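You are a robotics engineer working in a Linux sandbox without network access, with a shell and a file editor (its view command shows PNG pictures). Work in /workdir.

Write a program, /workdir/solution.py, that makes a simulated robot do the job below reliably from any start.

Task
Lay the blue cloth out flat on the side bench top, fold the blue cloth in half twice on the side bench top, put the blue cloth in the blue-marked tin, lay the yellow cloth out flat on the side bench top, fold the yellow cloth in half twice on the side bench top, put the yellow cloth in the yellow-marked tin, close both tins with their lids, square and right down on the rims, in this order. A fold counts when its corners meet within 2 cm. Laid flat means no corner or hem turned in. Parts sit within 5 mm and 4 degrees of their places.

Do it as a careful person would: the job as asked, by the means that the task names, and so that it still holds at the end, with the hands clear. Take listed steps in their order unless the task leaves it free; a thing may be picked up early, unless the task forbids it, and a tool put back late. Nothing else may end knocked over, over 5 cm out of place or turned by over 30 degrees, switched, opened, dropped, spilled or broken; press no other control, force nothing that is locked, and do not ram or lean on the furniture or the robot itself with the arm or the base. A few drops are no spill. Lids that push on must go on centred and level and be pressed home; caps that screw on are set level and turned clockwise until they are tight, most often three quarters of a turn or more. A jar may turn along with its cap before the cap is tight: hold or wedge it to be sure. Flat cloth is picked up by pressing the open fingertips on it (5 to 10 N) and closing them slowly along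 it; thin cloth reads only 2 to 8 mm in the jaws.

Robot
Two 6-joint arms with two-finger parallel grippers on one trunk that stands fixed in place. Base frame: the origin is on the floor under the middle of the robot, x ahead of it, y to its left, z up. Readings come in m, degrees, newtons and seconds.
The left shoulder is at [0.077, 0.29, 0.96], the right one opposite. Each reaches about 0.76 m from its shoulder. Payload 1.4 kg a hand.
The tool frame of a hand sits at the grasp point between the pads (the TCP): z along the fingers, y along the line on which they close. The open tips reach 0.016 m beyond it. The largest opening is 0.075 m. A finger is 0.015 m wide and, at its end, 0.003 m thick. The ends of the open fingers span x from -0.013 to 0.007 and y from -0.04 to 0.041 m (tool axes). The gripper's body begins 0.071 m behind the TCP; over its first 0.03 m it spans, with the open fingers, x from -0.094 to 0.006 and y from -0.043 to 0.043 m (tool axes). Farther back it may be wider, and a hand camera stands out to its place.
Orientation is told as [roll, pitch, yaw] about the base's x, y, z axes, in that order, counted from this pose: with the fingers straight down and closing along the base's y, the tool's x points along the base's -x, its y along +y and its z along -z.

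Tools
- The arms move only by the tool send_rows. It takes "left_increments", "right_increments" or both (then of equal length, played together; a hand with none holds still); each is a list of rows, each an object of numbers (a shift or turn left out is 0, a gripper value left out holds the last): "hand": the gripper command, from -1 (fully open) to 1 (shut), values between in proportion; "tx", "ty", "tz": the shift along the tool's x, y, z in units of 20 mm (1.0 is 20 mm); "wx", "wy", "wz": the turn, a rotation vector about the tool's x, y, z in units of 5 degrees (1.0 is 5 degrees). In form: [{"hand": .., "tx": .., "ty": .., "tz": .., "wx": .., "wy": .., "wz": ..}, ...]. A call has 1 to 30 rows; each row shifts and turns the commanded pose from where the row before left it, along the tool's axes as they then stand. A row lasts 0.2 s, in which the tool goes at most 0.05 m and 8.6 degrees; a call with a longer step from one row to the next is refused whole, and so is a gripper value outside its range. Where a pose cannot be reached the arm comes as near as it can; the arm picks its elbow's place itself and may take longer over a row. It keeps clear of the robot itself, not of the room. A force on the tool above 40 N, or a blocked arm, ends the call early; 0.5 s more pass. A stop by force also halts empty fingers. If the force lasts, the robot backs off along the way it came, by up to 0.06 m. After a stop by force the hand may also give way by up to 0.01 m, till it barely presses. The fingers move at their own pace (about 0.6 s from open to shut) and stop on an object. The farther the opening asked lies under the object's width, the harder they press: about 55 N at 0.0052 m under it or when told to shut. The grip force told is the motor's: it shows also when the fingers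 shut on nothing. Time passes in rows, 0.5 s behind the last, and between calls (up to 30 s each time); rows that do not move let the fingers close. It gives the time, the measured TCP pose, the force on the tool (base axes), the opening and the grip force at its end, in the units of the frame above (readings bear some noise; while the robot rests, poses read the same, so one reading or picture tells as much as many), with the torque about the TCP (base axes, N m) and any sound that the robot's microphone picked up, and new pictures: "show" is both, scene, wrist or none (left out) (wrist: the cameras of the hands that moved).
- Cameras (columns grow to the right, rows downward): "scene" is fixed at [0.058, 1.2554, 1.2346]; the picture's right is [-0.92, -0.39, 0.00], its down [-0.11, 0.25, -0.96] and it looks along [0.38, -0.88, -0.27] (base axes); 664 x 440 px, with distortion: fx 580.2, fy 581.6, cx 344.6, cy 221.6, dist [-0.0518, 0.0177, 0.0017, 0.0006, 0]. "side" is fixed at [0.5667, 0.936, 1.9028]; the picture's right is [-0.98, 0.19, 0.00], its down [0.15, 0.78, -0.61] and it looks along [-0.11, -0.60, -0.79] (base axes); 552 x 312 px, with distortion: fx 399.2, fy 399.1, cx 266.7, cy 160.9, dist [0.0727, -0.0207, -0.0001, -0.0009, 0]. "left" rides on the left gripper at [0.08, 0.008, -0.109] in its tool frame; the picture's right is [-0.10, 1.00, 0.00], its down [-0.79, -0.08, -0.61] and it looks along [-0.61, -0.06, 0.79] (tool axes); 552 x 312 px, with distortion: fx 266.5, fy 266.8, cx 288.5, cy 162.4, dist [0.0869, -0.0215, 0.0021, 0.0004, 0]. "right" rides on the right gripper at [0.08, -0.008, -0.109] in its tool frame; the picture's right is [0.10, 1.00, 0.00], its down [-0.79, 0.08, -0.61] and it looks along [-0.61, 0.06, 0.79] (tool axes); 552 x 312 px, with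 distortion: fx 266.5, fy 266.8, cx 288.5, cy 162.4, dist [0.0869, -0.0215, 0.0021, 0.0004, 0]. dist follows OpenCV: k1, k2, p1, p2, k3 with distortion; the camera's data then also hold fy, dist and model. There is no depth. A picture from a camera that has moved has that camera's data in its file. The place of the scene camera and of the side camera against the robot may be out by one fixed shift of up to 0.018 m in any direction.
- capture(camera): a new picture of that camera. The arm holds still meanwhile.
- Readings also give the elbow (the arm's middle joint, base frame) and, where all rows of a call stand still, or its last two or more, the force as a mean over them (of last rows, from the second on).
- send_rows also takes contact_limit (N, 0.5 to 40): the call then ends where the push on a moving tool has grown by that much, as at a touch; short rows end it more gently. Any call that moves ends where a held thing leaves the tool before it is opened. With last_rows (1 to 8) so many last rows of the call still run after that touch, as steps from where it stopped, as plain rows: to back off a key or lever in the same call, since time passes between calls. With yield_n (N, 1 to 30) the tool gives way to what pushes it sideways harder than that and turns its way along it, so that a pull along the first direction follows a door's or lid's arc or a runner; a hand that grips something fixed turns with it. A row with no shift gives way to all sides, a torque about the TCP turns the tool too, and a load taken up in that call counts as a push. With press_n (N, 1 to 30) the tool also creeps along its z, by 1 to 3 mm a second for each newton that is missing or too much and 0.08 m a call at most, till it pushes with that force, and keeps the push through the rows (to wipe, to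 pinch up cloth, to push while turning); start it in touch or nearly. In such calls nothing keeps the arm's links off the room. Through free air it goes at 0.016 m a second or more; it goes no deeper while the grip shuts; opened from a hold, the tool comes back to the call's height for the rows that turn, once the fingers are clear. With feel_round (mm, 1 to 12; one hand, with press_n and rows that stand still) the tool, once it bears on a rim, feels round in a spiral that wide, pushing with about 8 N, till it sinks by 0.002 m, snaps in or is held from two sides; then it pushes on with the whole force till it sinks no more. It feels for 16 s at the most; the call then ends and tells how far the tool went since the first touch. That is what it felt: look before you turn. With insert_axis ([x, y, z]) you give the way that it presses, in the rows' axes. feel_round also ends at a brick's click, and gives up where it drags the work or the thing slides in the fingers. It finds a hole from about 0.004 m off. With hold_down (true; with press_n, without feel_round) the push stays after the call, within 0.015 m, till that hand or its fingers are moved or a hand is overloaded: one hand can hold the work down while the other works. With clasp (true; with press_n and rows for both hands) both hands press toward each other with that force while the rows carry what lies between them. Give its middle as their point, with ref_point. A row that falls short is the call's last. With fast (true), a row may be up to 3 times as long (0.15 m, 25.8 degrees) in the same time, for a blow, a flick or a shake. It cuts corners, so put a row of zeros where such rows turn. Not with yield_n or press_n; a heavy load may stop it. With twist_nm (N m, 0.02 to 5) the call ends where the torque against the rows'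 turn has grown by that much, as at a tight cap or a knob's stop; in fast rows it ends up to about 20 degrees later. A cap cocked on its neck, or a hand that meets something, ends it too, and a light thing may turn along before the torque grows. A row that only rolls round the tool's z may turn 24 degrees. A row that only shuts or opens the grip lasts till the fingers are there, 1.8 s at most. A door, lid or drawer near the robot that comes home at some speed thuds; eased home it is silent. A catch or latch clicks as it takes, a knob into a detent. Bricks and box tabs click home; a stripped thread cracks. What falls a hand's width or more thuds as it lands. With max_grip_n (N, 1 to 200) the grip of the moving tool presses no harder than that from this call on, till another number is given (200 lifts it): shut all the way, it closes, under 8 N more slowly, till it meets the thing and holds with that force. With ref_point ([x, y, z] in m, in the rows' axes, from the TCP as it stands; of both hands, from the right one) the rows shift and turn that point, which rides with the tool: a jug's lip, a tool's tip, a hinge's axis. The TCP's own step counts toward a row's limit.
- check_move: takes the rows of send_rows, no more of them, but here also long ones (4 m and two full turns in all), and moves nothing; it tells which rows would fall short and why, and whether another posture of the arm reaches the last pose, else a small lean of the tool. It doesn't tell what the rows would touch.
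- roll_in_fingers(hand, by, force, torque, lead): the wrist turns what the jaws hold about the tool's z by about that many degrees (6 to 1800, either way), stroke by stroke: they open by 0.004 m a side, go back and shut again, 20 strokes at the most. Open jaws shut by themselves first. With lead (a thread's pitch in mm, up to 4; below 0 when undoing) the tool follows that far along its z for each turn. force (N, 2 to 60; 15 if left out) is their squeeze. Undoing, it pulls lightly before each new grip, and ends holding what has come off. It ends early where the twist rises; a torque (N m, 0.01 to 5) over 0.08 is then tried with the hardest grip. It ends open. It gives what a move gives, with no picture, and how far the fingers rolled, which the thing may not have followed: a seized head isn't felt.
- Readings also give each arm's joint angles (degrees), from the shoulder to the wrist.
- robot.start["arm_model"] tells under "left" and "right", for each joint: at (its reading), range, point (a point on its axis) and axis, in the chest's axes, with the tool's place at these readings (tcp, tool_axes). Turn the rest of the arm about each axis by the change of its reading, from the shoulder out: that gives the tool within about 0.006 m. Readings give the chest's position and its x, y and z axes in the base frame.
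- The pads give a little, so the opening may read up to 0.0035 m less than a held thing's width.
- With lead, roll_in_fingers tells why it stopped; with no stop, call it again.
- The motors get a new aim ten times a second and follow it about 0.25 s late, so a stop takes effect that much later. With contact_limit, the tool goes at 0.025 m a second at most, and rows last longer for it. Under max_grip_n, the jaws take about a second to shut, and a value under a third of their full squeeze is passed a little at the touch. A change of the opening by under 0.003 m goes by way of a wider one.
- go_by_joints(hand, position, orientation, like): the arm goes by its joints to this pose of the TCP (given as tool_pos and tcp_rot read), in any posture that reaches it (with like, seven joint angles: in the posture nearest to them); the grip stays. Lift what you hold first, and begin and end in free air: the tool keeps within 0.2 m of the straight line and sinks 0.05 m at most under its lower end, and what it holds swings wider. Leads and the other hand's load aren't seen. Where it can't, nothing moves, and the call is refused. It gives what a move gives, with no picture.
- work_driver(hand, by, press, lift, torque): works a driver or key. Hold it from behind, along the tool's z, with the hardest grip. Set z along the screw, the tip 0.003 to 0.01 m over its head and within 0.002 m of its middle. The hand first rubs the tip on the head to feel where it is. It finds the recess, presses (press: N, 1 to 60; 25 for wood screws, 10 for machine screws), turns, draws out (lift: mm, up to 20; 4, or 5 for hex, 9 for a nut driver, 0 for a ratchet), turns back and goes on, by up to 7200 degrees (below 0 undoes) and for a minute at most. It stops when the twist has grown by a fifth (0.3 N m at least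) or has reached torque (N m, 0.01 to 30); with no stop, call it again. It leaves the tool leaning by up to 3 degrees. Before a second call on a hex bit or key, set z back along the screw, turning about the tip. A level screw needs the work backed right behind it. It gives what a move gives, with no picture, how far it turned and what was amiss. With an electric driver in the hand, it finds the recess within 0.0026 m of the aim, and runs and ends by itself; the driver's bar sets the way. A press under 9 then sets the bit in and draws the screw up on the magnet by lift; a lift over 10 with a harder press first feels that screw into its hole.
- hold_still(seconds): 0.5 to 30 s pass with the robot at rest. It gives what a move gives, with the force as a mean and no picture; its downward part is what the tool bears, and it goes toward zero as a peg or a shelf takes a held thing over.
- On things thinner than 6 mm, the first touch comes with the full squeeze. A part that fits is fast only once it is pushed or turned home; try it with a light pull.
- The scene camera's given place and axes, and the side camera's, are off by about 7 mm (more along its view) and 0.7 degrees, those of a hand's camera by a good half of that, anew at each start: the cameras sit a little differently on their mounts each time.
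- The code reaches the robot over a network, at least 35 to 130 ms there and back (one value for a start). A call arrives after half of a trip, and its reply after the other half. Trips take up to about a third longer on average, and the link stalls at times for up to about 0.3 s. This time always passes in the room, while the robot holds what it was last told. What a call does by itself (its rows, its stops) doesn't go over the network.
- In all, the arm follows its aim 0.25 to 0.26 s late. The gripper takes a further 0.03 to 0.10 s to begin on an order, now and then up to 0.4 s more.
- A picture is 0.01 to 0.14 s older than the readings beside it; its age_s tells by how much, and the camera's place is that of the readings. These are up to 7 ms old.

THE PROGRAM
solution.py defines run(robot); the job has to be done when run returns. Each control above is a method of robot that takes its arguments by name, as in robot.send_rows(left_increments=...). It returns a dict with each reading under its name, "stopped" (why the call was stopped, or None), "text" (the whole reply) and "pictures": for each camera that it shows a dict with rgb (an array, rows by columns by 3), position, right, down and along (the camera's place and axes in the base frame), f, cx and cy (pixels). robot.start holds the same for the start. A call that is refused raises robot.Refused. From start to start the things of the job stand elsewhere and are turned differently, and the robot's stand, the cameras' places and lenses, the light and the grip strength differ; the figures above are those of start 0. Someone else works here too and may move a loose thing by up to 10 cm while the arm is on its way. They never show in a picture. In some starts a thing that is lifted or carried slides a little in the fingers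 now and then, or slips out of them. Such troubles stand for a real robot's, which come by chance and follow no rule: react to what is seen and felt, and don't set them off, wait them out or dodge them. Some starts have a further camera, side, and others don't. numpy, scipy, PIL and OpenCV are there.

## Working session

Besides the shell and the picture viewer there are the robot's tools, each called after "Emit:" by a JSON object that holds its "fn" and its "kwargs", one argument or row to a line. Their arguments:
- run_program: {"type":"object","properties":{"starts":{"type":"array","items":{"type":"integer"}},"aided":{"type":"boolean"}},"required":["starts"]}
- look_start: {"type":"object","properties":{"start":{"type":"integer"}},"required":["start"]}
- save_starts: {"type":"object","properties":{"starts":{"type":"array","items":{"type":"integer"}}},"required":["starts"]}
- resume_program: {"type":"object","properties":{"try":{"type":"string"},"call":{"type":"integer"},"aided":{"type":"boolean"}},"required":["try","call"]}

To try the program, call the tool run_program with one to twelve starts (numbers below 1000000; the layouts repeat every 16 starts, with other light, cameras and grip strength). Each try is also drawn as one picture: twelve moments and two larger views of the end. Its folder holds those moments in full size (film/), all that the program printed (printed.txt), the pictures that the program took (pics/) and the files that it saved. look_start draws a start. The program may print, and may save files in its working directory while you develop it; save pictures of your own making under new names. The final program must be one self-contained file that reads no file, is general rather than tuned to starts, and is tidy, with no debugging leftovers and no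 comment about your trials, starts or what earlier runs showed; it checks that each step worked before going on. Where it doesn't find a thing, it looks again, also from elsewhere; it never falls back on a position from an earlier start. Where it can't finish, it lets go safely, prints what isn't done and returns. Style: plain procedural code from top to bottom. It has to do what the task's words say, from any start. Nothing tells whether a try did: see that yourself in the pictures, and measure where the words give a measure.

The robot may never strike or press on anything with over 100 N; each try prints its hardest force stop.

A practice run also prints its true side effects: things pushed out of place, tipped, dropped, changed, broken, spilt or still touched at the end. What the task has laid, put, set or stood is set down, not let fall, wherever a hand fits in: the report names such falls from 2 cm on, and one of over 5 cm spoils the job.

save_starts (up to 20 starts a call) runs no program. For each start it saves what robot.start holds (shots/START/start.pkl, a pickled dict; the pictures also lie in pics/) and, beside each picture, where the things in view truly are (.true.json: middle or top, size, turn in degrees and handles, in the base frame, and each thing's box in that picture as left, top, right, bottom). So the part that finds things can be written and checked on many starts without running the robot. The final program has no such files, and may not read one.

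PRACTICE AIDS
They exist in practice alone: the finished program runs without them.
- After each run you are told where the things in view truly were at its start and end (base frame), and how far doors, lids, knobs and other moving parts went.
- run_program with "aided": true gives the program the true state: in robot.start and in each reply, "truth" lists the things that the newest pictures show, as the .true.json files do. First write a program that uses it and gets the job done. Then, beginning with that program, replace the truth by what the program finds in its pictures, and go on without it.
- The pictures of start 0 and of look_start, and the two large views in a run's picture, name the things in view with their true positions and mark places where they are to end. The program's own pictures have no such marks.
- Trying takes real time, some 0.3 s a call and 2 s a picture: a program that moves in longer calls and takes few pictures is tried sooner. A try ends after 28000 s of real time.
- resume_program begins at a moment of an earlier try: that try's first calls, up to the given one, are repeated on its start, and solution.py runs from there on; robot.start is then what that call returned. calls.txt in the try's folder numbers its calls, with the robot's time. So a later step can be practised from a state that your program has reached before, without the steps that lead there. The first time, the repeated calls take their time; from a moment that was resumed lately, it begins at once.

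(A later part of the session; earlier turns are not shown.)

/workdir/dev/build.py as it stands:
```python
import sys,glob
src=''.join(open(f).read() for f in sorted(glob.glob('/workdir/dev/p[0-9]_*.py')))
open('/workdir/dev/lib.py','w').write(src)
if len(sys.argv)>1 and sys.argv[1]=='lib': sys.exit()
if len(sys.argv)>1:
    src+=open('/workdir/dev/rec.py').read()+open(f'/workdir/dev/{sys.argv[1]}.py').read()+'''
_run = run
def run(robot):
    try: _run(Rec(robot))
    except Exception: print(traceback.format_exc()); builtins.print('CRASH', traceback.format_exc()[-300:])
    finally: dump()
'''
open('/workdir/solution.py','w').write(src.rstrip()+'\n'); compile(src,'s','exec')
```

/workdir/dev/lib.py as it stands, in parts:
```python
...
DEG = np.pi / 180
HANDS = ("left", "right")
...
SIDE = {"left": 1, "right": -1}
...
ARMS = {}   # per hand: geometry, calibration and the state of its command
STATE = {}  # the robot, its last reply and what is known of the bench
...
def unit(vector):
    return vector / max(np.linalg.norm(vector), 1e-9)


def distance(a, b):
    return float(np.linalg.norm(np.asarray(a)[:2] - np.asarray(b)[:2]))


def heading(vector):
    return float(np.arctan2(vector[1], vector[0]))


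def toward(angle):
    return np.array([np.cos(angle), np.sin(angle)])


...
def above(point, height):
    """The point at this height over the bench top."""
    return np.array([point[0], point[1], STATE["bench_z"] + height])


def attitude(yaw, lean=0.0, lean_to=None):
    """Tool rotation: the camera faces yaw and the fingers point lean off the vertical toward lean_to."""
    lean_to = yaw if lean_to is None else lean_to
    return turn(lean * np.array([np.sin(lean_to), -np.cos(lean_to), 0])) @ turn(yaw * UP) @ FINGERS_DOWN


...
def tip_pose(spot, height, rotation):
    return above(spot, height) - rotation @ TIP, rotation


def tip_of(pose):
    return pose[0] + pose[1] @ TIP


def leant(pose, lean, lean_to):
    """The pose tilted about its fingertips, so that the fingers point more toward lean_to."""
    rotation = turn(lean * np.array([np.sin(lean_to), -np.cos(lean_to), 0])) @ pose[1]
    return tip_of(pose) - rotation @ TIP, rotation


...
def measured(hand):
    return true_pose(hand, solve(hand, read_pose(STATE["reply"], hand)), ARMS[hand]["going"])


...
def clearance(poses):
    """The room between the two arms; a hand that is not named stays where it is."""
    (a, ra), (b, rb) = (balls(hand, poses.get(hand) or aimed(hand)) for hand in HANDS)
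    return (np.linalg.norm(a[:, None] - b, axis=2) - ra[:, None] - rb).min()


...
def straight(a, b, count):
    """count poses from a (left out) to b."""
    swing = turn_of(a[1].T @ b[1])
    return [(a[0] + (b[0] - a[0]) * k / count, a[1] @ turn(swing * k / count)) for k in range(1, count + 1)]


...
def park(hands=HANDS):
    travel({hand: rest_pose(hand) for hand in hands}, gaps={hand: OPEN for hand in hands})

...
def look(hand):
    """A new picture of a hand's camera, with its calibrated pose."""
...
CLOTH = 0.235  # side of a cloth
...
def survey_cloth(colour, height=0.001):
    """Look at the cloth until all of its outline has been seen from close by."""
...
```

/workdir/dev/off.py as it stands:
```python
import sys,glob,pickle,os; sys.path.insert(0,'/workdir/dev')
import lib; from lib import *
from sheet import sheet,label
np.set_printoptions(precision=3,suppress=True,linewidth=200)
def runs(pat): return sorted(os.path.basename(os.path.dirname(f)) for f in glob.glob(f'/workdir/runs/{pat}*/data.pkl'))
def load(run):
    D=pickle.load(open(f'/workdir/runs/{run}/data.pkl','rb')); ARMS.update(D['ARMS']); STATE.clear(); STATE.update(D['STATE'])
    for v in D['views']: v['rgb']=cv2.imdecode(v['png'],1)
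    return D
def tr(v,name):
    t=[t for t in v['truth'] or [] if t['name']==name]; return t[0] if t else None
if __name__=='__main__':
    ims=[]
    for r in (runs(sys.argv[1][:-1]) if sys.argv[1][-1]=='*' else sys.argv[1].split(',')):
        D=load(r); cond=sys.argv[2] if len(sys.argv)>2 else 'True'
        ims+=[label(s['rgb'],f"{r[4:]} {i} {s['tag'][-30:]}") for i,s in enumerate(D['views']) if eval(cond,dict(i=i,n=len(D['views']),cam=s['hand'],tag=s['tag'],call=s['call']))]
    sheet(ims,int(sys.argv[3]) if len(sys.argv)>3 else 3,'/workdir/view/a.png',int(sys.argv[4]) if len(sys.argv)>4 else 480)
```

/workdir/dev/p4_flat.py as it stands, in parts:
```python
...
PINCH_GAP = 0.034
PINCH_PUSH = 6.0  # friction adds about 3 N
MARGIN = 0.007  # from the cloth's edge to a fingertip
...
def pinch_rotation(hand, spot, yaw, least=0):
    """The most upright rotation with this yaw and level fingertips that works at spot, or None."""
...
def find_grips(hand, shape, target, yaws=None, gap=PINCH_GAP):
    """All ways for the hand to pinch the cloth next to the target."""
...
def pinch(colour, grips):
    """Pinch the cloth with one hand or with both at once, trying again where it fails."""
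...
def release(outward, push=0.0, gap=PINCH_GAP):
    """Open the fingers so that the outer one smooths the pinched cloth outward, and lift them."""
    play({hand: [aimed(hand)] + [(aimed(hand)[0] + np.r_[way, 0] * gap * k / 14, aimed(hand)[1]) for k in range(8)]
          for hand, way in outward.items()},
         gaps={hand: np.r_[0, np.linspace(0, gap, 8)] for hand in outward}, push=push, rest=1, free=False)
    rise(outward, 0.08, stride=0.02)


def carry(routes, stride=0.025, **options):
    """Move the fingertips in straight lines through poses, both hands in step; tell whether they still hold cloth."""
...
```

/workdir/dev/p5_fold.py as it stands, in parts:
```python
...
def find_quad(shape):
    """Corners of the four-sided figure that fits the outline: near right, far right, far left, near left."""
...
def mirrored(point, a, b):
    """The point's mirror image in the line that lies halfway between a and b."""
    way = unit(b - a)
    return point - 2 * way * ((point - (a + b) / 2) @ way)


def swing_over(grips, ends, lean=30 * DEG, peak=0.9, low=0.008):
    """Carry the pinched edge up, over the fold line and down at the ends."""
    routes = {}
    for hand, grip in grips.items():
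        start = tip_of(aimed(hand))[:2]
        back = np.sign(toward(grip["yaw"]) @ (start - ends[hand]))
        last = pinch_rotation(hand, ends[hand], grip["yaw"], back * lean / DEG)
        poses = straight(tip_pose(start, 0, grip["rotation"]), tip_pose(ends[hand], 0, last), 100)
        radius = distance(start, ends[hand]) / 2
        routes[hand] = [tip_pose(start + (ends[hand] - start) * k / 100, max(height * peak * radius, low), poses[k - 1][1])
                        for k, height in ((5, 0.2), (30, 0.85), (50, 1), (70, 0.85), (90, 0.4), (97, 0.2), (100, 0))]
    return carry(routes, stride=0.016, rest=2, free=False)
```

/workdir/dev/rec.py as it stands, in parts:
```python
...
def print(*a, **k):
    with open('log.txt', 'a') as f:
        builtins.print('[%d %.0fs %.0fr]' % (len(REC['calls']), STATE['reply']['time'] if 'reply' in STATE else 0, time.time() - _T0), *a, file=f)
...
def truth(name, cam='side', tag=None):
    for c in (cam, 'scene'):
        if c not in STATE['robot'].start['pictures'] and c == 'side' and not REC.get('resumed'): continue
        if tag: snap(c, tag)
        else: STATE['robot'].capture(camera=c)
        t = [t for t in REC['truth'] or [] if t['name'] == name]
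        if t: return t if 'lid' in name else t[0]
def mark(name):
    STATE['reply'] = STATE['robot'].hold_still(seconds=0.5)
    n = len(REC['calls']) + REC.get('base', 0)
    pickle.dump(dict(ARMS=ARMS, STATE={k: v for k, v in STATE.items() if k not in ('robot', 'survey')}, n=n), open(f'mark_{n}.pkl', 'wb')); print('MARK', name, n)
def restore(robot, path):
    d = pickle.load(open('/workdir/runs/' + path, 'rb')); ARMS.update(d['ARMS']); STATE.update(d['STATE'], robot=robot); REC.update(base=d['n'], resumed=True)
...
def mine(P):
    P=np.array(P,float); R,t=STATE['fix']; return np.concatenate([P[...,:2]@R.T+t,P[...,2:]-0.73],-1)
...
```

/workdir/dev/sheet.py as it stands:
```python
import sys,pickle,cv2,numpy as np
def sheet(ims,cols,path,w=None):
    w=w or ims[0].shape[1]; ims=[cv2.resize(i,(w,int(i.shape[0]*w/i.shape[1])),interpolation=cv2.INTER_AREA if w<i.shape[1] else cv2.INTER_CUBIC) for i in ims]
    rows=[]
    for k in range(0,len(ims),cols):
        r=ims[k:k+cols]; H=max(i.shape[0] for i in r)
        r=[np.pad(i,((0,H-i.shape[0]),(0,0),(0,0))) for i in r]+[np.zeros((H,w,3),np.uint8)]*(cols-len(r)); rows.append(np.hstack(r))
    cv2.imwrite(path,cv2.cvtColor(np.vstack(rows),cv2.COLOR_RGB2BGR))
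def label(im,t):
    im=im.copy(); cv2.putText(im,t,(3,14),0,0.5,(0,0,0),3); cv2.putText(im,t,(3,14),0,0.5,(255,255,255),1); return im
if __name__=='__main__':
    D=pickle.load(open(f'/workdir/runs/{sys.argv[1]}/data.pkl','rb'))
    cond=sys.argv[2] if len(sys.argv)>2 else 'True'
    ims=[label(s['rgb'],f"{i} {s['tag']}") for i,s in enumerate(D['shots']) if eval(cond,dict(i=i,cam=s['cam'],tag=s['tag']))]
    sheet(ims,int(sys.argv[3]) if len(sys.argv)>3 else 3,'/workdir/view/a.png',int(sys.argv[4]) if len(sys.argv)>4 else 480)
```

```bash
cd /workdir; python3 - <<'E'
s=open('dev/p5_fold.py').read()
a=s.index('def swing_over')
s=s[:a]+'''def swing_over(grips, starts, ends, lean=30 * DEG, peak=0.9, low=0.008):
    """Carry the pinched edge up, over the fold line and down at the ends."""
    routes = {}
    for hand, grip in grips.items():
        start = starts[hand]
        back = np.sign(toward(grip["yaw"]) @ (start - ends[hand]))
        last = pinch_rotation(hand, ends[hand], grip["yaw"], back * lean / DEG)
        poses = straight(tip_pose(start, 0, grip["rotation"]), tip_pose(ends[hand], 0, last), 100)
        radius = distance(start, ends[hand]) / 2
        routes[hand] = [tip_pose(start + (ends[hand] - start) * k / 100, max(height * peak * radius, low), poses[k - 1][1])
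                        for k, height in ((5, 0.2), (30, 0.85), (50, 1), (70, 0.9), (90, 0.5), (97, 0.25), (100, 0))]
    return carry(routes, stride=0.016, rest=2, free=False)
'''
open('dev/p5_fold.py','w').write(s)
E
sed -i 's/^PINCH_PUSH = 6.0/PINCH_PUSH = 7.0/' dev/p4_flat.py
cat > dev/x_fold.py <<'E'

def rep(tag):
    t=truth(STATE['colour']+' cloth',cam='scene',tag=tag); print(tag,'top %.0f'%((t['top_z']-.73)*1e3),np.round(mine(t['own_corners'])*1e3).astype(int).tolist(),t.get('lies_open'),[np.round((tip_of(measured(h))-above([0,0],0))*1e3).astype(int).tolist() for h in HANDS])
def run(robot):
    restore(robot,'011_start2/mark_185.pkl'); colour='blue'
    shape=survey_cloth(colour); rep('flat'); q=find_quad(shape); print(np.round(q*1e3).tolist())
    grips={};ends={}
    yaw=heading(q[2]-q[1])-np.pi/2
    for hand,a,b in (('left',2,3),('right',1,0)):
        grips[hand]=dict(find_grips(hand,shape,q[a],[yaw])[0],follow=0.7)
    if not pinch(colour,grips): return print('no pinch')
    rep('pinched'); [look(h,'pinched') for h in HANDS]
    starts={}
    for hand,a,b in (('left',2,3),('right',1,0)):
        starts[hand]=tip_of(measured(hand))[:2]+SIDE[hand]*0.012*unit(q[2]-q[1])
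        ends[hand]=mirrored(starts[hand],(q[1]+q[2])/2,(q[0]+q[3])/2)
    print(swing_over(grips,starts,ends),ends); rep('over'); [look(h,'over') for h in HANDS]; mark('over')
    release({h:unit(g['bite'][0]-g['bite'][1]) for h,g in grips.items()}); rep('released'); [look(h,'rel') for h in HANDS]
    park(['right']); shape=survey_cloth(colour); q=find_quad(shape); print(np.round(q*1e3).tolist()); rep('fold1'); park(['left']); mark('fold1')
    yaw=heading(q[2]+q[3]-q[0]-q[1]); a,b=(q[2]+q[3])/2,(q[0]+q[1])/2
    grips={'right':find_grips('right',shape,a,[yaw],0.04)[0]}
    if not pinch(colour,grips): return print('no pinch')
    rep('pinched'); look('right','pinched')
    starts={'right':tip_of(measured('right'))[:2]}
    ends={'right':mirrored(starts['right'],a,b)}
    print(swing_over(grips,starts,ends,low=0.012),ends); rep('over'); look('right','over')
    release({'right':np.zeros(2)},gap=0.04); rep('released'); look('right','rel')
    park(['right']); shape=survey_cloth(colour); q=find_quad(shape); print(np.round(q*1e3).tolist()); rep('fold2'); mark('fold2')
E
python3 dev/build.py x_fold
```

```text
(no output)
```

Emit:
{"fn": "resume_program", "kwargs": {
  "try": "011_start2",
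  "call": 185,
  "aided": true
}}

```text
start 2: the program ran to its end; ended at 480 s after 87 calls; force stops 0; side effects: none; picture: runs/015_start2/film.png
truly, at the start (base frame, m): blue cloth middle [0.307, 0.226, 0.745], its own corners [[0.269, 0.335, 0.731], [0.321, 0.257, 0.731], [0.359, 0.08, 0.731], [0.24, 0.247, 0.733]], 42% lying open; side bench top top [0.484, -0.04, 0.73], turned -90.0 degrees; blue-marked tin top [0.354, -0.22, 0.733], turned -90.0 degrees; yellow cloth middle [0.537, 0.342, 0.744], its own corners [[0.426, 0.349, 0.731], [0.479, 0.336, 0.731], [0.64, 0.364, 0.731], [0.564, 0.425, 0.731]], 31% lying open; yellow-marked tin top [0.536, -0.22, 0.733], turned -90.0 degrees; square tin lid middle [0.396, -0.425, 0.747], turned -178.0 degrees; square tin lid middle [0.645, -0.42, 0.747], turned 7.0 degrees; strapped tin pair middle [0.445, -0.22, 0.75], turned -90.0 degrees
truly, at the end (base frame, m): blue cloth middle [0.324, -0.006, 0.738], its own corners [[0.338, -0.107, 0.742], [0.363, -0.068, 0.739], [0.287, -0.062, 0.731], [0.241, 0.045, 0.731]], 28% lying open; side bench top top [0.484, -0.04, 0.73], turned -90.0 degrees; blue-marked tin top [0.354, -0.22, 0.733], turned -90.0 degrees; yellow cloth middle [0.537, 0.342, 0.744], its own corners [[0.426, 0.349, 0.731], [0.479, 0.336, 0.731], [0.64, 0.364, 0.731], [0.564, 0.425, 0.731]], 31% lying open; yellow-marked tin top [0.536, -0.22, 0.733], turned -90.0 degrees; square tin lid middle [0.396, -0.425, 0.747], turned -178.0 degrees; square tin lid middle [0.645, -0.42, 0.747], turned 7.0 degrees; strapped tin pair middle [0.445, -0.22, 0.75], turned -90.0 degrees
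```

```bash
cd /workdir; dev/L 015 . 260;  python3 dev/off.py '015*' "cam!='scene' and (tag in ('pinched','over','rel') or (call>40 and 'survey' in tag and i%3==0))" 4 400
```

```text
== 015_start2
[11] flat top 18 [[484, 207, 3], [497, -32, 1], [263, -48, 1], [264, 180, 1]] 0.95 [[318, 98, 86], [321, -398, 211]]
[11] [[268.0, -63.0], [503.0, -35.0], [486.0, 205.0], [253.0, 168.0]]
[27] pinch left [0.49 0.21] yaw 4 lean 0 corner 0 off 27 F 6 gap 2.1
[28] pinch right [ 0.5 -0.03] yaw 4 lean 15 corner 1 off 23 F 8 gap 2.6
[29] pinched top 17 [[489, 178, 0], [495, -14, 1], [280, -53, 1], [263, 176, 2]] 0.88 [[482, 169, -2], [484, -1, -3]]
[32] move cut short: stopped in row 21 (left hand): the held thing left the tool
[32] False {'left': array([0.247, 0.148]), 'right': array([ 0.297, -0.039])}
[33] over top 69 [[341, 161, 11], [342, -43, 55], [280, -53, 1], [261, 174, 3]] 0.38 [[298, 153, 81], [335, -33, 63]]
[38] released top 21 [[339, 162, 9], [354, -52, 6], [280, -53, 1], [261, 174, 3]] 0.39 [[298, 170, 84], [338, -51, 65]]
[53] [[286.0, -67.0], [380.0, -59.0], [338.0, 188.0], [256.0, 152.0]]
[54] fold1 top 21 [[339, 162, 9], [354, -52, 6], [280, -53, 1], [261, 174, 3]] 0.39 [[298, 49, 84], [315, -400, 207]]
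[65] pinch right [0.3 0.17] yaw 99 lean 18 corner 0 off 15 F 12 gap 1.6
[66] pinched top 16 [[312, 167, 3], [352, -56, 7], [280, -53, 1], [262, 176, 4]] 0.39 [[322, 403, 213], [296, 167, 0]]
[68] True {'right': array([ 0.331, -0.06 ])}
[69] over top 38 [[336, -71, 16], [354, -65, 10], [279, -59, 1], [233, 44, 1]] 0.27 [[322, 403, 213], [328, -64, 8]]
[73] released top 35 [[329, -104, 12], [354, -65, 9], [278, -59, 1], [232, 48, 1]] 0.28 [[322, 403, 214], [334, -62, 68]]
[85] [[321.0, -93.0], [382.0, -29.0], [298.0, 129.0], [269.0, 1.0]]
[86] fold2 top 35 [[329, -104, 12], [354, -65, 9], [278, -59, 1], [232, 48, 1]] 0.28 [[327, -15, 73], [315, -396, 207]]
```

View /workdir/view/a.png

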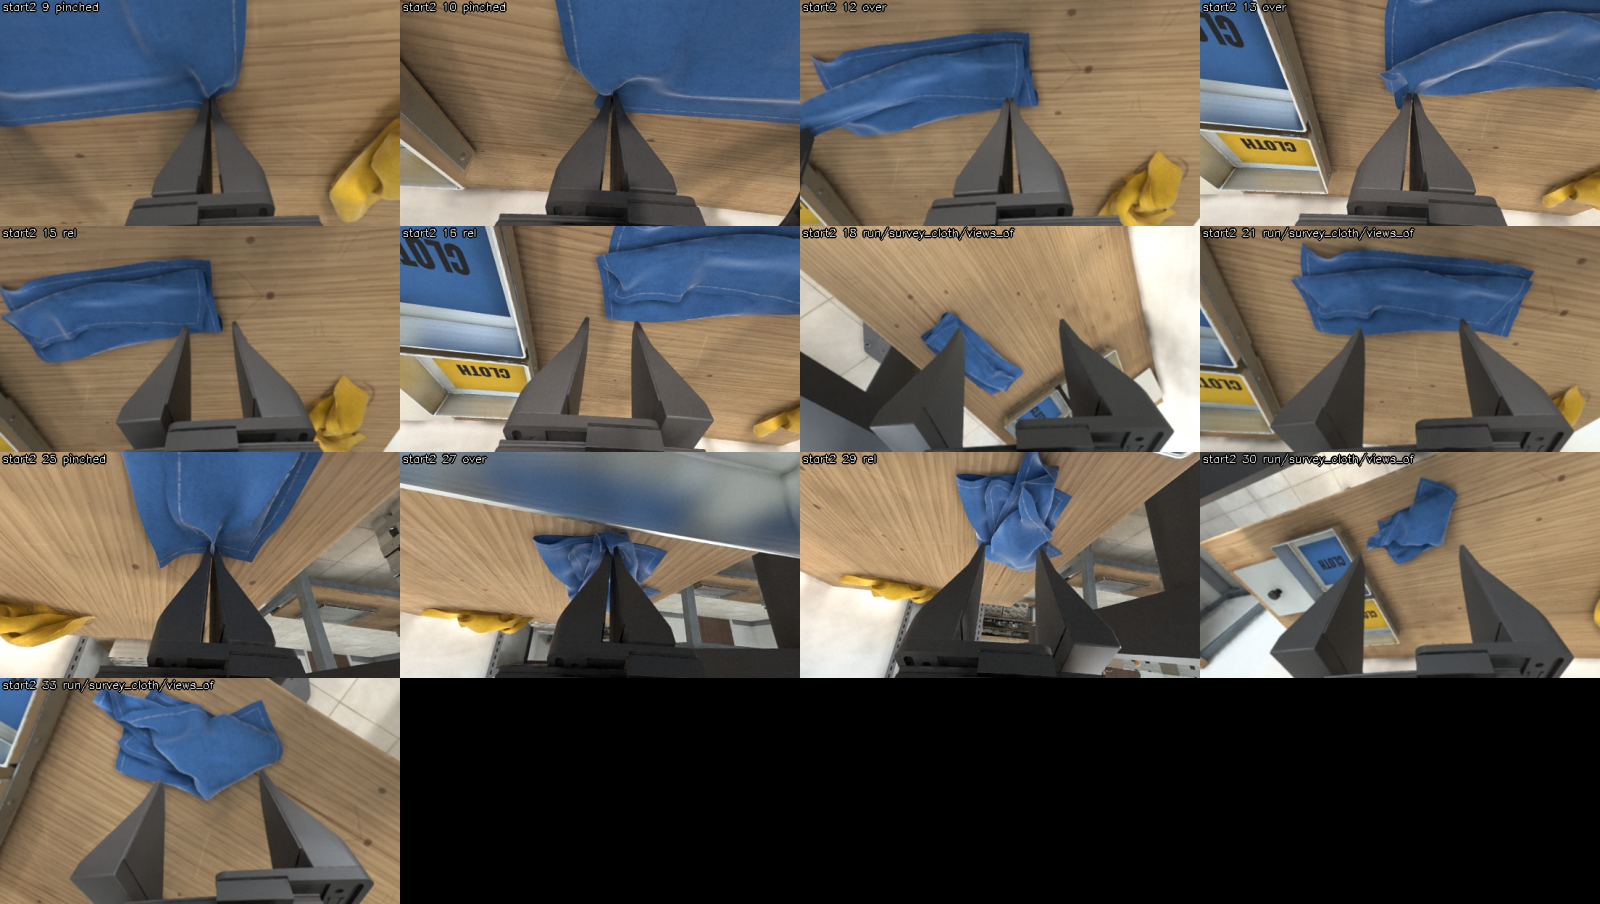

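```bash
cd /workdir
cat > dev/x_fold.py <<'E'

def rep(tag):
    t=truth(STATE['colour']+' cloth',cam='scene',tag=tag); print(tag,'top %.0f'%((t['top_z']-.73)*1e3),np.round(mine(t['own_corners'])*1e3).astype(int).tolist(),t.get('lies_open'),[np.round((tip_of(measured(h))-above([0,0],0))*1e3).astype(int).tolist()+[STATE['reply'][h+'_finger_gap']] for h in HANDS])
def run(robot):
    restore(robot,'011_start2/mark_185.pkl'); colour='blue'
    shape=survey_cloth(colour); rep('flat'); q=find_quad(shape); q=np.array([shape['outline'][np.linalg.norm(shape['outline']-c,axis=1).argmin()] for c in q]); print(np.round(q*1e3).tolist())
    grips={};ends={}
    yaw=heading(q[2]-q[1])-np.pi/2
    for hand,a,b in (('left',2,3),('right',1,0)):
        grips[hand]=dict(find_grips(hand,shape,q[a],[yaw])[0],follow=0.7)
    if not pinch(colour,grips): return print('no pinch')
    rep('pinched'); STATE.update(grips=grips,q=q); mark('pinched')
    starts={}
    for hand,a,b in (('left',2,3),('right',1,0)):
        starts[hand]=tip_of(measured(hand))[:2]+SIDE[hand]*0.005*unit(q[2]-q[1])
        ends[hand]=mirrored(starts[hand],q[a],q[b])
    print(swing_over(grips,starts,ends),ends); rep('over'); [look(h,'over') for h in HANDS]; mark('over')
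    release({h:unit(g['bite'][0]-g['bite'][1]) for h,g in grips.items()}); rep('released'); [look(h,'rel') for h in HANDS]
    park(['right']); STATE['shape']=shape=survey_cloth(colour); q=find_quad(shape); print(np.round(q*1e3).tolist()); rep('fold1'); park(['left']); mark('fold1')
E
python3 dev/build.py x_fold
```

```text
(no output)
```

Emit:
{"fn": "resume_program", "kwargs": {
  "try": "011_start2",
  "call": 185,
  "aided": true
}}

```text
start 2: the program ran to its end; ended at 405 s after 52 calls; force stops 0; side effects: none; picture: runs/016_start2/film.png
truly, at the start (base frame, m): blue cloth middle [0.307, 0.226, 0.745], its own corners [[0.269, 0.335, 0.731], [0.321, 0.257, 0.731], [0.359, 0.08, 0.731], [0.24, 0.247, 0.733]], 42% lying open; side bench top top [0.484, -0.04, 0.73], turned -90.0 degrees; blue-marked tin top [0.354, -0.22, 0.733], turned -90.0 degrees; yellow cloth middle [0.537, 0.342, 0.744], its own corners [[0.426, 0.349, 0.731], [0.479, 0.336, 0.731], [0.64, 0.364, 0.731], [0.564, 0.425, 0.731]], 31% lying open; yellow-marked tin top [0.536, -0.22, 0.733], turned -90.0 degrees; square tin lid middle [0.396, -0.425, 0.747], turned -178.0 degrees; square tin lid middle [0.645, -0.42, 0.747], turned 7.0 degrees; strapped tin pair middle [0.445, -0.22, 0.75], turned -90.0 degrees
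truly, at the end (base frame, m): blue cloth middle [0.293, 0.059, 0.734], its own corners [[0.277, 0.175, 0.74], [0.291, -0.047, 0.733], [0.284, -0.06, 0.731], [0.27, 0.174, 0.732]], 45% lying open; side bench top top [0.484, -0.04, 0.73], turned -90.0 degrees; blue-marked tin top [0.354, -0.22, 0.733], turned -90.0 degrees; yellow cloth middle [0.537, 0.342, 0.744], its own corners [[0.426, 0.349, 0.731], [0.479, 0.336, 0.731], [0.64, 0.364, 0.731], [0.564, 0.425, 0.731]], 31% lying open; yellow-marked tin top [0.536, -0.22, 0.733], turned -90.0 degrees; square tin lid middle [0.396, -0.425, 0.747], turned -178.0 degrees; square tin lid middle [0.645, -0.42, 0.747], turned 7.0 degrees; strapped tin pair middle [0.445, -0.22, 0.75], turned -90.0 degrees
```

```bash
cd /workdir; dev/L 016 . 260; grep MARK runs/016*/log.txt;  python3 dev/off.py '016*' "cam!='scene' and (tag in ('pinched','over','rel') or (call>40 and 'survey' in tag and i%3==0))" 3 552
```

```text
== 016_start2
[11] flat top 18 [[484, 207, 3], [497, -32, 1], [263, -48, 1], [264, 180, 1]] 0.95 [[317, 99, 86, 0.0746], [321, -398, 211, 0.0749]]
[11] [[273.0, -52.0], [495.0, -31.0], [484.0, 202.0], [263.0, 165.0]]
[25] pinch left [0.48 0.2 ] yaw 3 lean 0 corner 0 off 24 F 7 gap 1.3
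[26] pinch right [ 0.5 -0.03] yaw 3 lean 15 corner 1 off 14 F 7 gap 1.8
[27] pinched top 18 [[487, 177, 0], [491, -18, 1], [282, -52, 1], [263, 178, 2]] 0.86 [[479, 169, -1, 0.0013], [484, -1, -2, 0.0018]]
[29] True {'left': array([0.277, 0.14 ]), 'right': array([ 0.279, -0.026])}
[30] over top 32 [[260, 165, 8], [287, -32, 2], [275, -57, 1], [261, 176, 3]] 0.4 [[273, 140, 7, 0.0013], [280, -28, 10, 0.0018]]
[36] released top 22 [[268, 178, 10], [282, -44, 3], [275, -57, 1], [261, 177, 2]] 0.45 [[279, 155, 69, 0.0338], [284, -40, 70, 0.0338]]
[49] [[242.0, -53.0], [349.0, -67.0], [334.0, 184.0], [231.0, 174.0]]
[50] fold1 top 22 [[268, 178, 10], [282, -44, 3], [275, -57, 1], [261, 177, 2]] 0.45 [[304, 28, 78, 0.0749], [313, -399, 207, 0.0749]]
[28 372s 45r] MARK pinched 213
[33 379s 59r] MARK over 218
[52 405s 81r] MARK fold1 237
```

View /workdir/view/a.png

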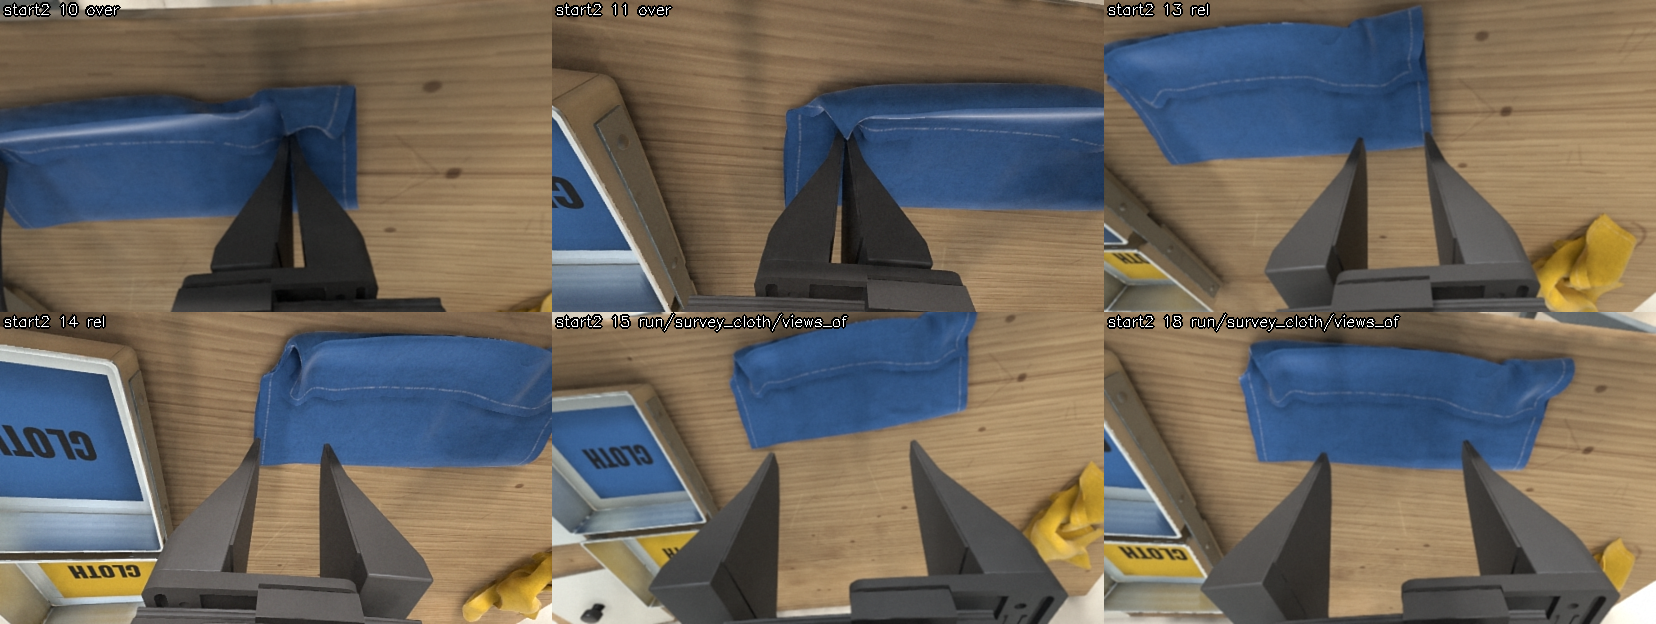

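```bash
cd /workdir; python3 - <<'E'
s=open('dev/p5_fold.py').read()
a=s.index('def swing_over')
s=s[:a]+'''def swing_over(grips, starts, ends, lean=42 * DEG, peak=0.055, low=0.008):
    """Peel the pinched edge up, over the fold line and down to the ends, so low that the flap always trails."""
    routes = {}
    for hand, grip in grips.items():
        start = starts[hand]
        back = np.sign(toward(grip["yaw"]) @ (start - ends[hand]))
        last = pinch_rotation(hand, ends[hand], grip["yaw"], back * lean / DEG)
        poses = straight(tip_pose(start, 0, grip["rotation"]), tip_pose(ends[hand], 0, last), 100)
        routes[hand] = [tip_pose(start + (ends[hand] - start) * k / 100, max(height * peak, low), poses[k - 1][1])
                        for k, height in ((5, 0.35), (25, 1), (60, 0.9), (85, 0.4), (100, 0))]
        print(hand, "lean", np.arccos(-last[2, 2]) / DEG)
    return carry(routes, stride=0.016, rest=2, free=False)
'''
open('dev/p5_fold.py','w').write(s)
E
cat >> dev/rec.py <<'E'
def rep(tag):
    t=truth(STATE['colour']+' cloth',cam='scene',tag=tag) or truth(STATE['colour']+' cloth')
    if t: print(tag,'top %.0f'%((t['top_z']-.73)*1e3),np.round(mine(t['own_corners'])*1e3).astype(int).tolist(),t.get('lies_open'),[np.round((tip_of(measured(h))-above([0,0],0))*1e3).astype(int).tolist()+[STATE['reply'][h+'_finger_gap']] for h in HANDS if ARMS[h]['gap']==0])
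    return t
E
cat > dev/x_fold.py <<'E'

def run(robot):
    restore(robot,'016_start2/mark_213.pkl'); colour='blue'; grips=STATE['grips']; q=STATE['q']; q[3]=[.263,.180]
    starts={}; ends={}
    for hand,a,b in (('left',2,3),('right',1,0)):
        starts[hand]=tip_of(measured(hand))[:2]+SIDE[hand]*0.005*unit(q[2]-q[1])
        ends[hand]=mirrored(starts[hand],q[a],q[b])
    print(swing_over(grips,starts,ends),ends); rep('over'); [look(h,'over') for h in HANDS]; mark('over')
    release({h:unit(g['bite'][0]-g['bite'][1]) for h,g in grips.items()}); rep('released'); [look(h,'rel') for h in HANDS]
    park(['right']); STATE['shape']=shape=survey_cloth(colour); q=find_quad(shape); print(np.round(q*1e3).tolist()); rep('fold1'); park(['left']); mark('fold1')
E
python3 dev/build.py x_fold
```

```text
(no output)
```

Emit:
{"fn": "resume_program", "kwargs": {
  "try": "016_start2",
  "call": 213,
  "aided": true
}}

```text
start 2: the program ran to its end; ended at 406 s after 24 calls; force stops 0; side effects: none; picture: runs/017_start2/film.png
truly, at the start (base frame, m): blue cloth middle [0.307, 0.226, 0.745], its own corners [[0.269, 0.335, 0.731], [0.321, 0.257, 0.731], [0.359, 0.08, 0.731], [0.24, 0.247, 0.733]], 42% lying open; side bench top top [0.484, -0.04, 0.73], turned -90.0 degrees; blue-marked tin top [0.354, -0.22, 0.733], turned -90.0 degrees; yellow cloth middle [0.537, 0.342, 0.744], its own corners [[0.426, 0.349, 0.731], [0.479, 0.336, 0.731], [0.64, 0.364, 0.731], [0.564, 0.425, 0.731]], 31% lying open; yellow-marked tin top [0.536, -0.22, 0.733], turned -90.0 degrees; square tin lid middle [0.396, -0.425, 0.747], turned -178.0 degrees; square tin lid middle [0.645, -0.42, 0.747], turned 7.0 degrees; strapped tin pair middle [0.445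, -0.22, 0.75], turned -90.0 degrees
truly, at the end (base frame, m): blue cloth middle [0.294, 0.062, 0.734], its own corners [[0.276, 0.182, 0.738], [0.299, -0.043, 0.732], [0.282, -0.064, 0.731], [0.239, 0.163, 0.732]], 40% lying open; side bench top top [0.484, -0.04, 0.73], turned -90.0 degrees; blue-marked tin top [0.354, -0.22, 0.733], turned -90.0 degrees; yellow cloth middle [0.537, 0.342, 0.744], its own corners [[0.426, 0.349, 0.731], [0.479, 0.336, 0.731], [0.64, 0.364, 0.731], [0.564, 0.425, 0.731]], 31% lying open; yellow-marked tin top [0.536, -0.22, 0.733], turned -90.0 degrees; square tin lid middle [0.396, -0.425, 0.747], turned -178.0 degrees; square tin lid middle [0.645, -0.42, 0.747], turned 7.0 degrees; strapped tin pair middle [0.445, -0.22, 0.75], turned -90.0 degrees
```

```bash
cd /workdir; dev/L 017 . 260; grep MARK runs/017*/log.txt;  python3 dev/off.py '017*' "cam!='scene' and (tag in ('pinched','over','rel') or ('survey' in tag and i%3==0))" 3 500
```

```text
== 017_start2
[0] left lean 0.0
[0] right lean 0.0
[1] True {'left': array([0.274, 0.154]), 'right': array([ 0.279, -0.026])}
[2] over top 33 [[262, 173, 11], [290, -34, 4], [272, -58, 1], [230, 165, 5]] 0.38 [[272, 149, 9, 0.0013], [283, -22, 12, 0.0018]]
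[8] released top 20 [[267, 185, 8], [290, -40, 2], [273, -61, 1], [230, 166, 2]] 0.4 []
[21] [[253.0, -60.0], [353.0, -64.0], [327.0, 185.0], [235.0, 173.0]]
[22] fold1 top 20 [[267, 185, 8], [290, -40, 2], [273, -61, 1], [230, 166, 2]] 0.4 []
[5 378s 52r] MARK over 218
[24 406s 76r] MARK fold1 237
```

View /workdir/view/a.png

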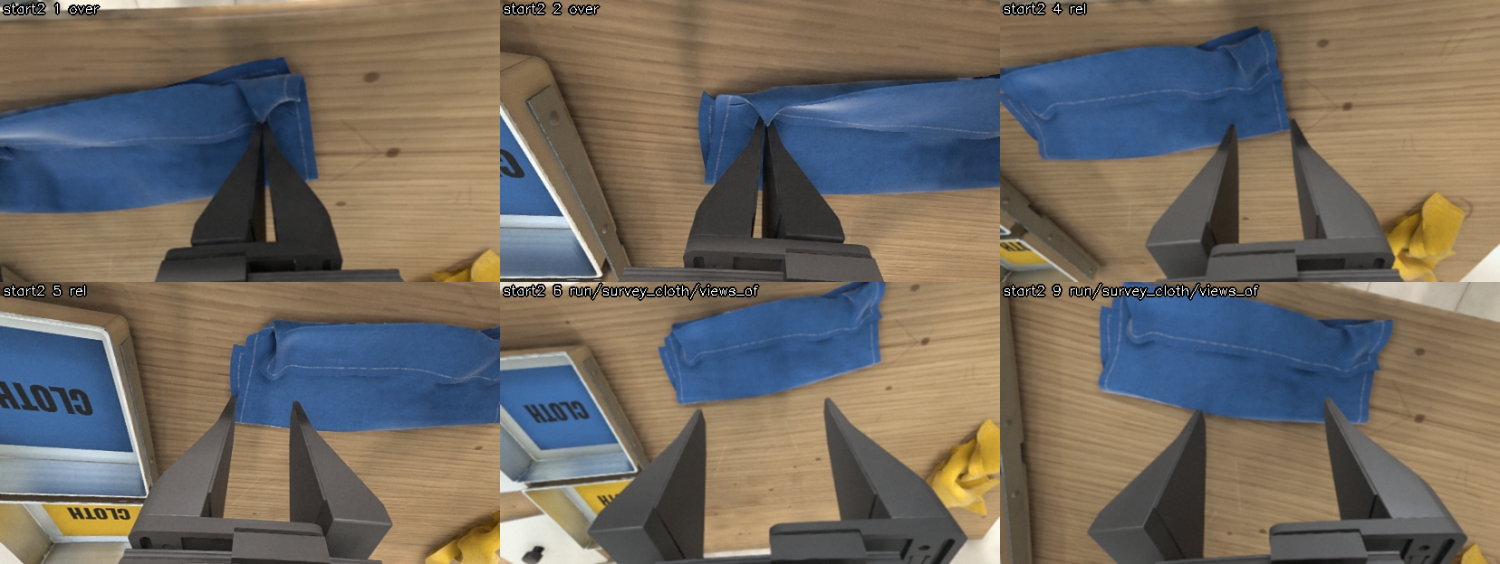

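```bash
cd /workdir
python3 - <<'E'
s=open('dev/p5_fold.py').read()
a=s.index('def swing_over')
s=s[:a]+'''def swing_over(grips, starts, ends, lean=15 * DEG, low=0.008):
    """Carry the pinched edge up, over the fold line and down at the ends."""
    routes = {}
    for hand, grip in grips.items():
        start = starts[hand]
        poses = straight(tip_pose(start, 0, grip["rotation"]),
                         leant(tip_pose(ends[hand], 0, grip["rotation"]), lean, heading(start - ends[hand])), 100)
        radius = distance(start, ends[hand]) / 2
        routes[hand] = [tip_pose(start + (ends[hand] - start) * k / 100, max(height * radius, low), poses[k - 1][1])
                        for k, height in ((5, 0.22), (30, 0.72), (50, 0.85), (70, 0.7), (90, 0.3), (100, 0))]
    return carry(routes, stride=0.016, rest=2, free=False)
'''
open('dev/p5_fold.py','w').write(s)
E
cat > dev/x_fold.py <<'E'

def run(robot):
    restore(robot,'011_start2/mark_185.pkl'); colour='blue'
    shape=survey_cloth(colour); rep('flat'); q=find_quad(shape); q=np.array([shape['outline'][np.linalg.norm(shape['outline']-c,axis=1).argmin()] for c in q]); q[3]=[.263,.180]; print(np.round(q*1e3).tolist())
    grips={};ends={}
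    yaw=heading(q[2]-q[1])-np.pi/2
    for hand,a,b in (('left',2,3),('right',1,0)):
        g=grips[hand]=dict(find_grips(hand,shape,q[a],[yaw-SIDE[hand]*np.pi/2])[0],follow=0.7)
        g['rotation']=pinch_rotation(hand,np.mean(g['bite'],0),g['yaw'],24)
    print('clear',clearance({h:tip_pose(np.mean(g['bite'],0),0,g['rotation']) for h,g in grips.items()}))
    if not pinch(colour,grips): return print('no pinch')
    rep('pinched'); [look(h,'pinched') for h in HANDS]; STATE.update(grips=grips,q=q); mark('pinched')
    starts={}
    for hand,a,b in (('left',2,3),('right',1,0)):
        starts[hand]=tip_of(measured(hand))[:2]+SIDE[hand]*0.002*unit(q[2]-q[1])
        ends[hand]=mirrored(starts[hand],q[a],q[b])
    print(swing_over(grips,starts,ends),ends); rep('over'); [look(h,'over') for h in HANDS]; mark('over')
    release({h:-2*unit(g['bite'][0]-g['bite'][1]) for h,g in grips.items()}); rep('released'); [look(h,'rel') for h in HANDS]
    park(['right']); STATE['shape']=shape=survey_cloth(colour); q=find_quad(shape); print(np.round(q*1e3).tolist()); rep('fold1'); park(['left']); mark('fold1')
E
python3 dev/build.py x_fold
```

```text
(no output)
```

Emit:
{"fn": "resume_program", "kwargs": {
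  "try": "011_start2",
  "call": 185,
  "aided": true
}}

```text
start 2: the program ran to its end; ended at 427 s after 56 calls; force stops 0; side effects: none; picture: runs/018_start2/film.png
truly, at the start (base frame, m): blue cloth middle [0.307, 0.226, 0.745], its own corners [[0.269, 0.335, 0.731], [0.321, 0.257, 0.731], [0.359, 0.08, 0.731], [0.24, 0.247, 0.733]], 42% lying open; side bench top top [0.484, -0.04, 0.73], turned -90.0 degrees; blue-marked tin top [0.354, -0.22, 0.733], turned -90.0 degrees; yellow cloth middle [0.537, 0.342, 0.744], its own corners [[0.426, 0.349, 0.731], [0.479, 0.336, 0.731], [0.64, 0.364, 0.731], [0.564, 0.425, 0.731]], 31% lying open; yellow-marked tin top [0.536, -0.22, 0.733], turned -90.0 degrees; square tin lid middle [0.396, -0.425, 0.747], turned -178.0 degrees; square tin lid middle [0.645, -0.42, 0.747], turned 7.0 degrees; strapped tin pair middle [0.445, -0.22, 0.75], turned -90.0 degrees
truly, at the end (base frame, m): blue cloth middle [0.327, 0.067, 0.734], its own corners [[0.315, 0.189, 0.736], [0.313, -0.033, 0.742], [0.287, -0.057, 0.731], [0.26, 0.168, 0.733]], 46% lying open; side bench top top [0.484, -0.04, 0.73], turned -90.0 degrees; blue-marked tin top [0.354, -0.22, 0.733], turned -90.0 degrees; yellow cloth middle [0.537, 0.342, 0.744], its own corners [[0.426, 0.349, 0.731], [0.479, 0.336, 0.731], [0.64, 0.364, 0.731], [0.564, 0.425, 0.731]], 31% lying open; yellow-marked tin top [0.536, -0.22, 0.733], turned -90.0 degrees; square tin lid middle [0.396, -0.425, 0.747], turned -178.0 degrees; square tin lid middle [0.645, -0.42, 0.747], turned 7.0 degrees; strapped tin pair middle [0.445, -0.22, 0.75], turned -90.0 degrees
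```

```bash
cd /workdir; dev/L 018 . 260; grep MARK runs/018*/log.txt;  python3 dev/off.py '018*' "cam!='scene' and (tag in ('pinched','over','rel') or (call>30 and 'survey' in tag and i%3==0))" 4 450
```

```text
== 018_start2
[11] flat top 18 [[484, 207, 3], [497, -32, 1], [263, -48, 1], [264, 180, 1]] 0.95 []
[11] [[273.0, -52.0], [495.0, -31.0], [485.0, 201.0], [263.0, 180.0]]
[11] clear 0.1031114112701039
[27] pinch left [0.48 0.2 ] yaw -87 lean 24 corner 0 off 18 F 4 gap 1.8
[28] pinch right [ 0.5 -0.03] yaw 93 lean 24 corner 1 off 17 F 3 gap 2.1
[29] pinched top 17 [[468, 206, 0], [482, -20, 1], [277, -51, 1], [264, 179, 2]] 0.89 [[455, 190, 1, 0.0018], [466, -20, -1, 0.0021]]
[33] True {'left': array([0.294, 0.176]), 'right': array([ 0.3 , -0.038])}
[34] over top 30 [[302, 192, 1], [317, -34, 15], [280, -53, 1], [252, 169, 5]] 0.45 [[290, 176, 6, 0.0018], [304, -33, 11, 0.0016]]
[40] released top 27 [[306, 192, 6], [304, -30, 12], [278, -54, 1], [251, 171, 3]] 0.46 []
[53] [[282.0, -59.0], [383.0, -53.0], [360.0, 197.0], [252.0, 178.0]]
[54] fold1 top 27 [[306, 192, 6], [304, -30, 12], [278, -54, 1], [251, 171, 3]] 0.46 []
[32 391s 72r] MARK pinched 217
[37 398s 87r] MARK over 222
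[56 427s 111r] MARK fold1 241
```

View /workdir/view/a.png

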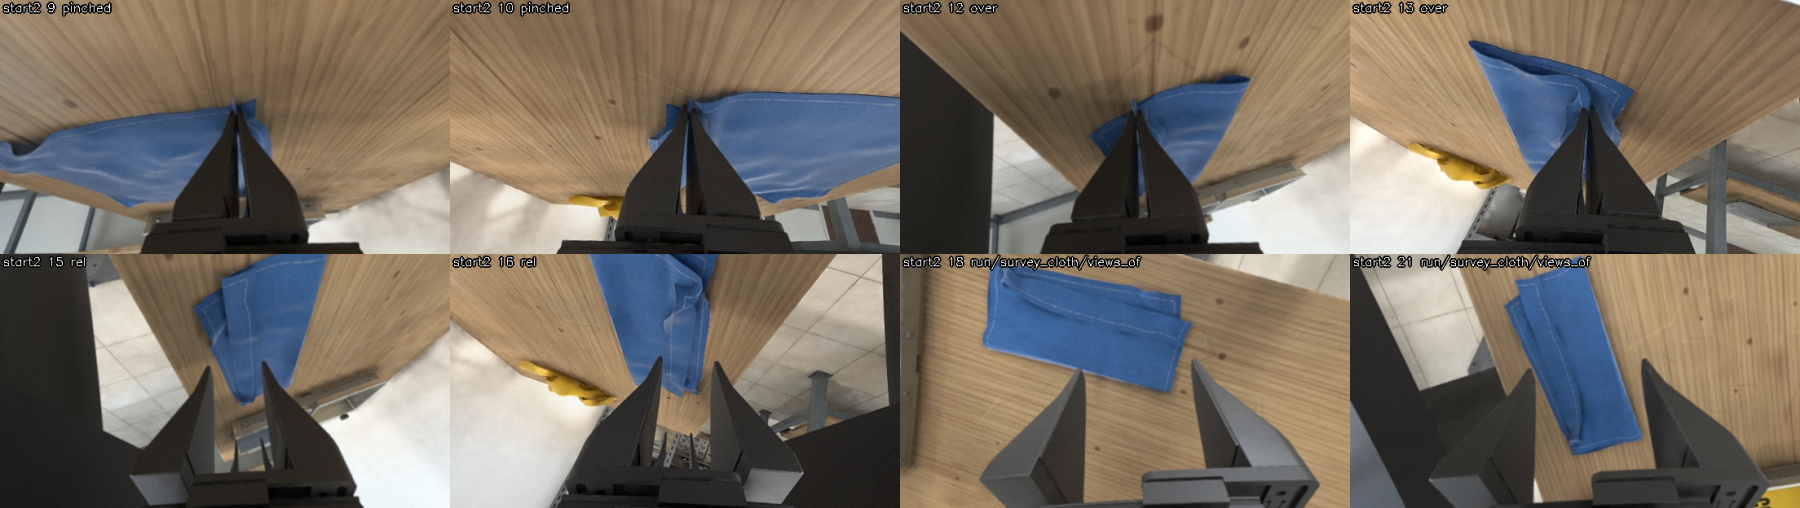

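```bash
cd /workdir
cat > dev/x_fold.py <<'E'

def run(robot):
    restore(robot,'018_start2/mark_217.pkl'); colour='blue'; grips=STATE['grips']; q=STATE['q']
    w=distance(*(tip_of(measured(h)) for h in HANDS))+0.006; y=0.085; L=CLOTH-0.04
    def row(x,z): return {h:tip_pose([x,y+SIDE[h]*w/2],z,attitude(-SIDE[h]*np.pi/2,15*DEG)) for h in HANDS}
    def go(*rows,**k): return carry({h:[row(*r)[h] for r in rows] for h in HANDS},free=False,**k)
    print(go((.455,.04),(.44,.15),(.45,L+.03),stride=0.025,rest=4)); rep('hang')
    print(go((.445,L+.005),(.40,L-.03),(.30,L-.115),stride=0.016,rest=2)); t=rep('half'); [look(h,'half') for h in HANDS]; mark('half')
    c=mine(t['own_corners']); x=c[2:,0].mean()-0.04
    print(go((.30+.6*(x-.3),.045),(x-.005,.014),(x,.004),stride=0.012,rest=2)); rep('over'); [look(h,'over') for h in HANDS]; mark('over')
    release({h:np.array([1.,0]) for h,g in grips.items()},push=2); rep('released'); [look(h,'rel') for h in HANDS]
    park(['right']); STATE['shape']=shape=survey_cloth(colour); q=find_quad(shape); print(np.round(q*1e3).tolist()); rep('fold1'); park(['left']); mark('fold1')
E
python3 dev/build.py x_fold
```

```text
(no output)
```

Emit:
{"fn": "resume_program", "kwargs": {
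  "try": "018_start2",
  "call": 217,
  "aided": true
}}

```text
start 2: the program ran to its end; ended at 437 s after 31 calls; force stops 0; side effects: none; picture: runs/019_start2/film.png
truly, at the start (base frame, m): blue cloth middle [0.307, 0.226, 0.745], its own corners [[0.269, 0.335, 0.731], [0.321, 0.257, 0.731], [0.359, 0.08, 0.731], [0.24, 0.247, 0.733]], 42% lying open; side bench top top [0.484, -0.04, 0.73], turned -90.0 degrees; blue-marked tin top [0.354, -0.22, 0.733], turned -90.0 degrees; yellow cloth middle [0.537, 0.342, 0.744], its own corners [[0.426, 0.349, 0.731], [0.479, 0.336, 0.731], [0.64, 0.364, 0.731], [0.564, 0.425, 0.731]], 31% lying open; yellow-marked tin top [0.536, -0.22, 0.733], turned -90.0 degrees; square tin lid middle [0.396, -0.425, 0.747], turned -178.0 degrees; square tin lid middle [0.645, -0.42, 0.747], turned 7.0 degrees; strapped tin pair middle [0.445, -0.22, 0.75], turned -90.0 degrees
truly, at the end (base frame, m): blue cloth middle [0.382, 0.08, 0.733], its own corners [[0.433, 0.203, 0.736], [0.42, -0.029, 0.732], [0.432, -0.042, 0.741], [0.453, 0.188, 0.735]], 51% lying open; side bench top top [0.484, -0.04, 0.73], turned -90.0 degrees; blue-marked tin top [0.354, -0.22, 0.733], turned -90.0 degrees; yellow cloth middle [0.537, 0.342, 0.744], its own corners [[0.426, 0.349, 0.731], [0.479, 0.336, 0.731], [0.64, 0.364, 0.731], [0.564, 0.425, 0.731]], 31% lying open; yellow-marked tin top [0.536, -0.22, 0.733], turned -90.0 degrees; square tin lid middle [0.396, -0.425, 0.747], turned -178.0 degrees; square tin lid middle [0.645, -0.42, 0.747], turned 7.0 degrees; strapped tin pair middle [0.445, -0.22, 0.75], turned -90.0 degrees
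```

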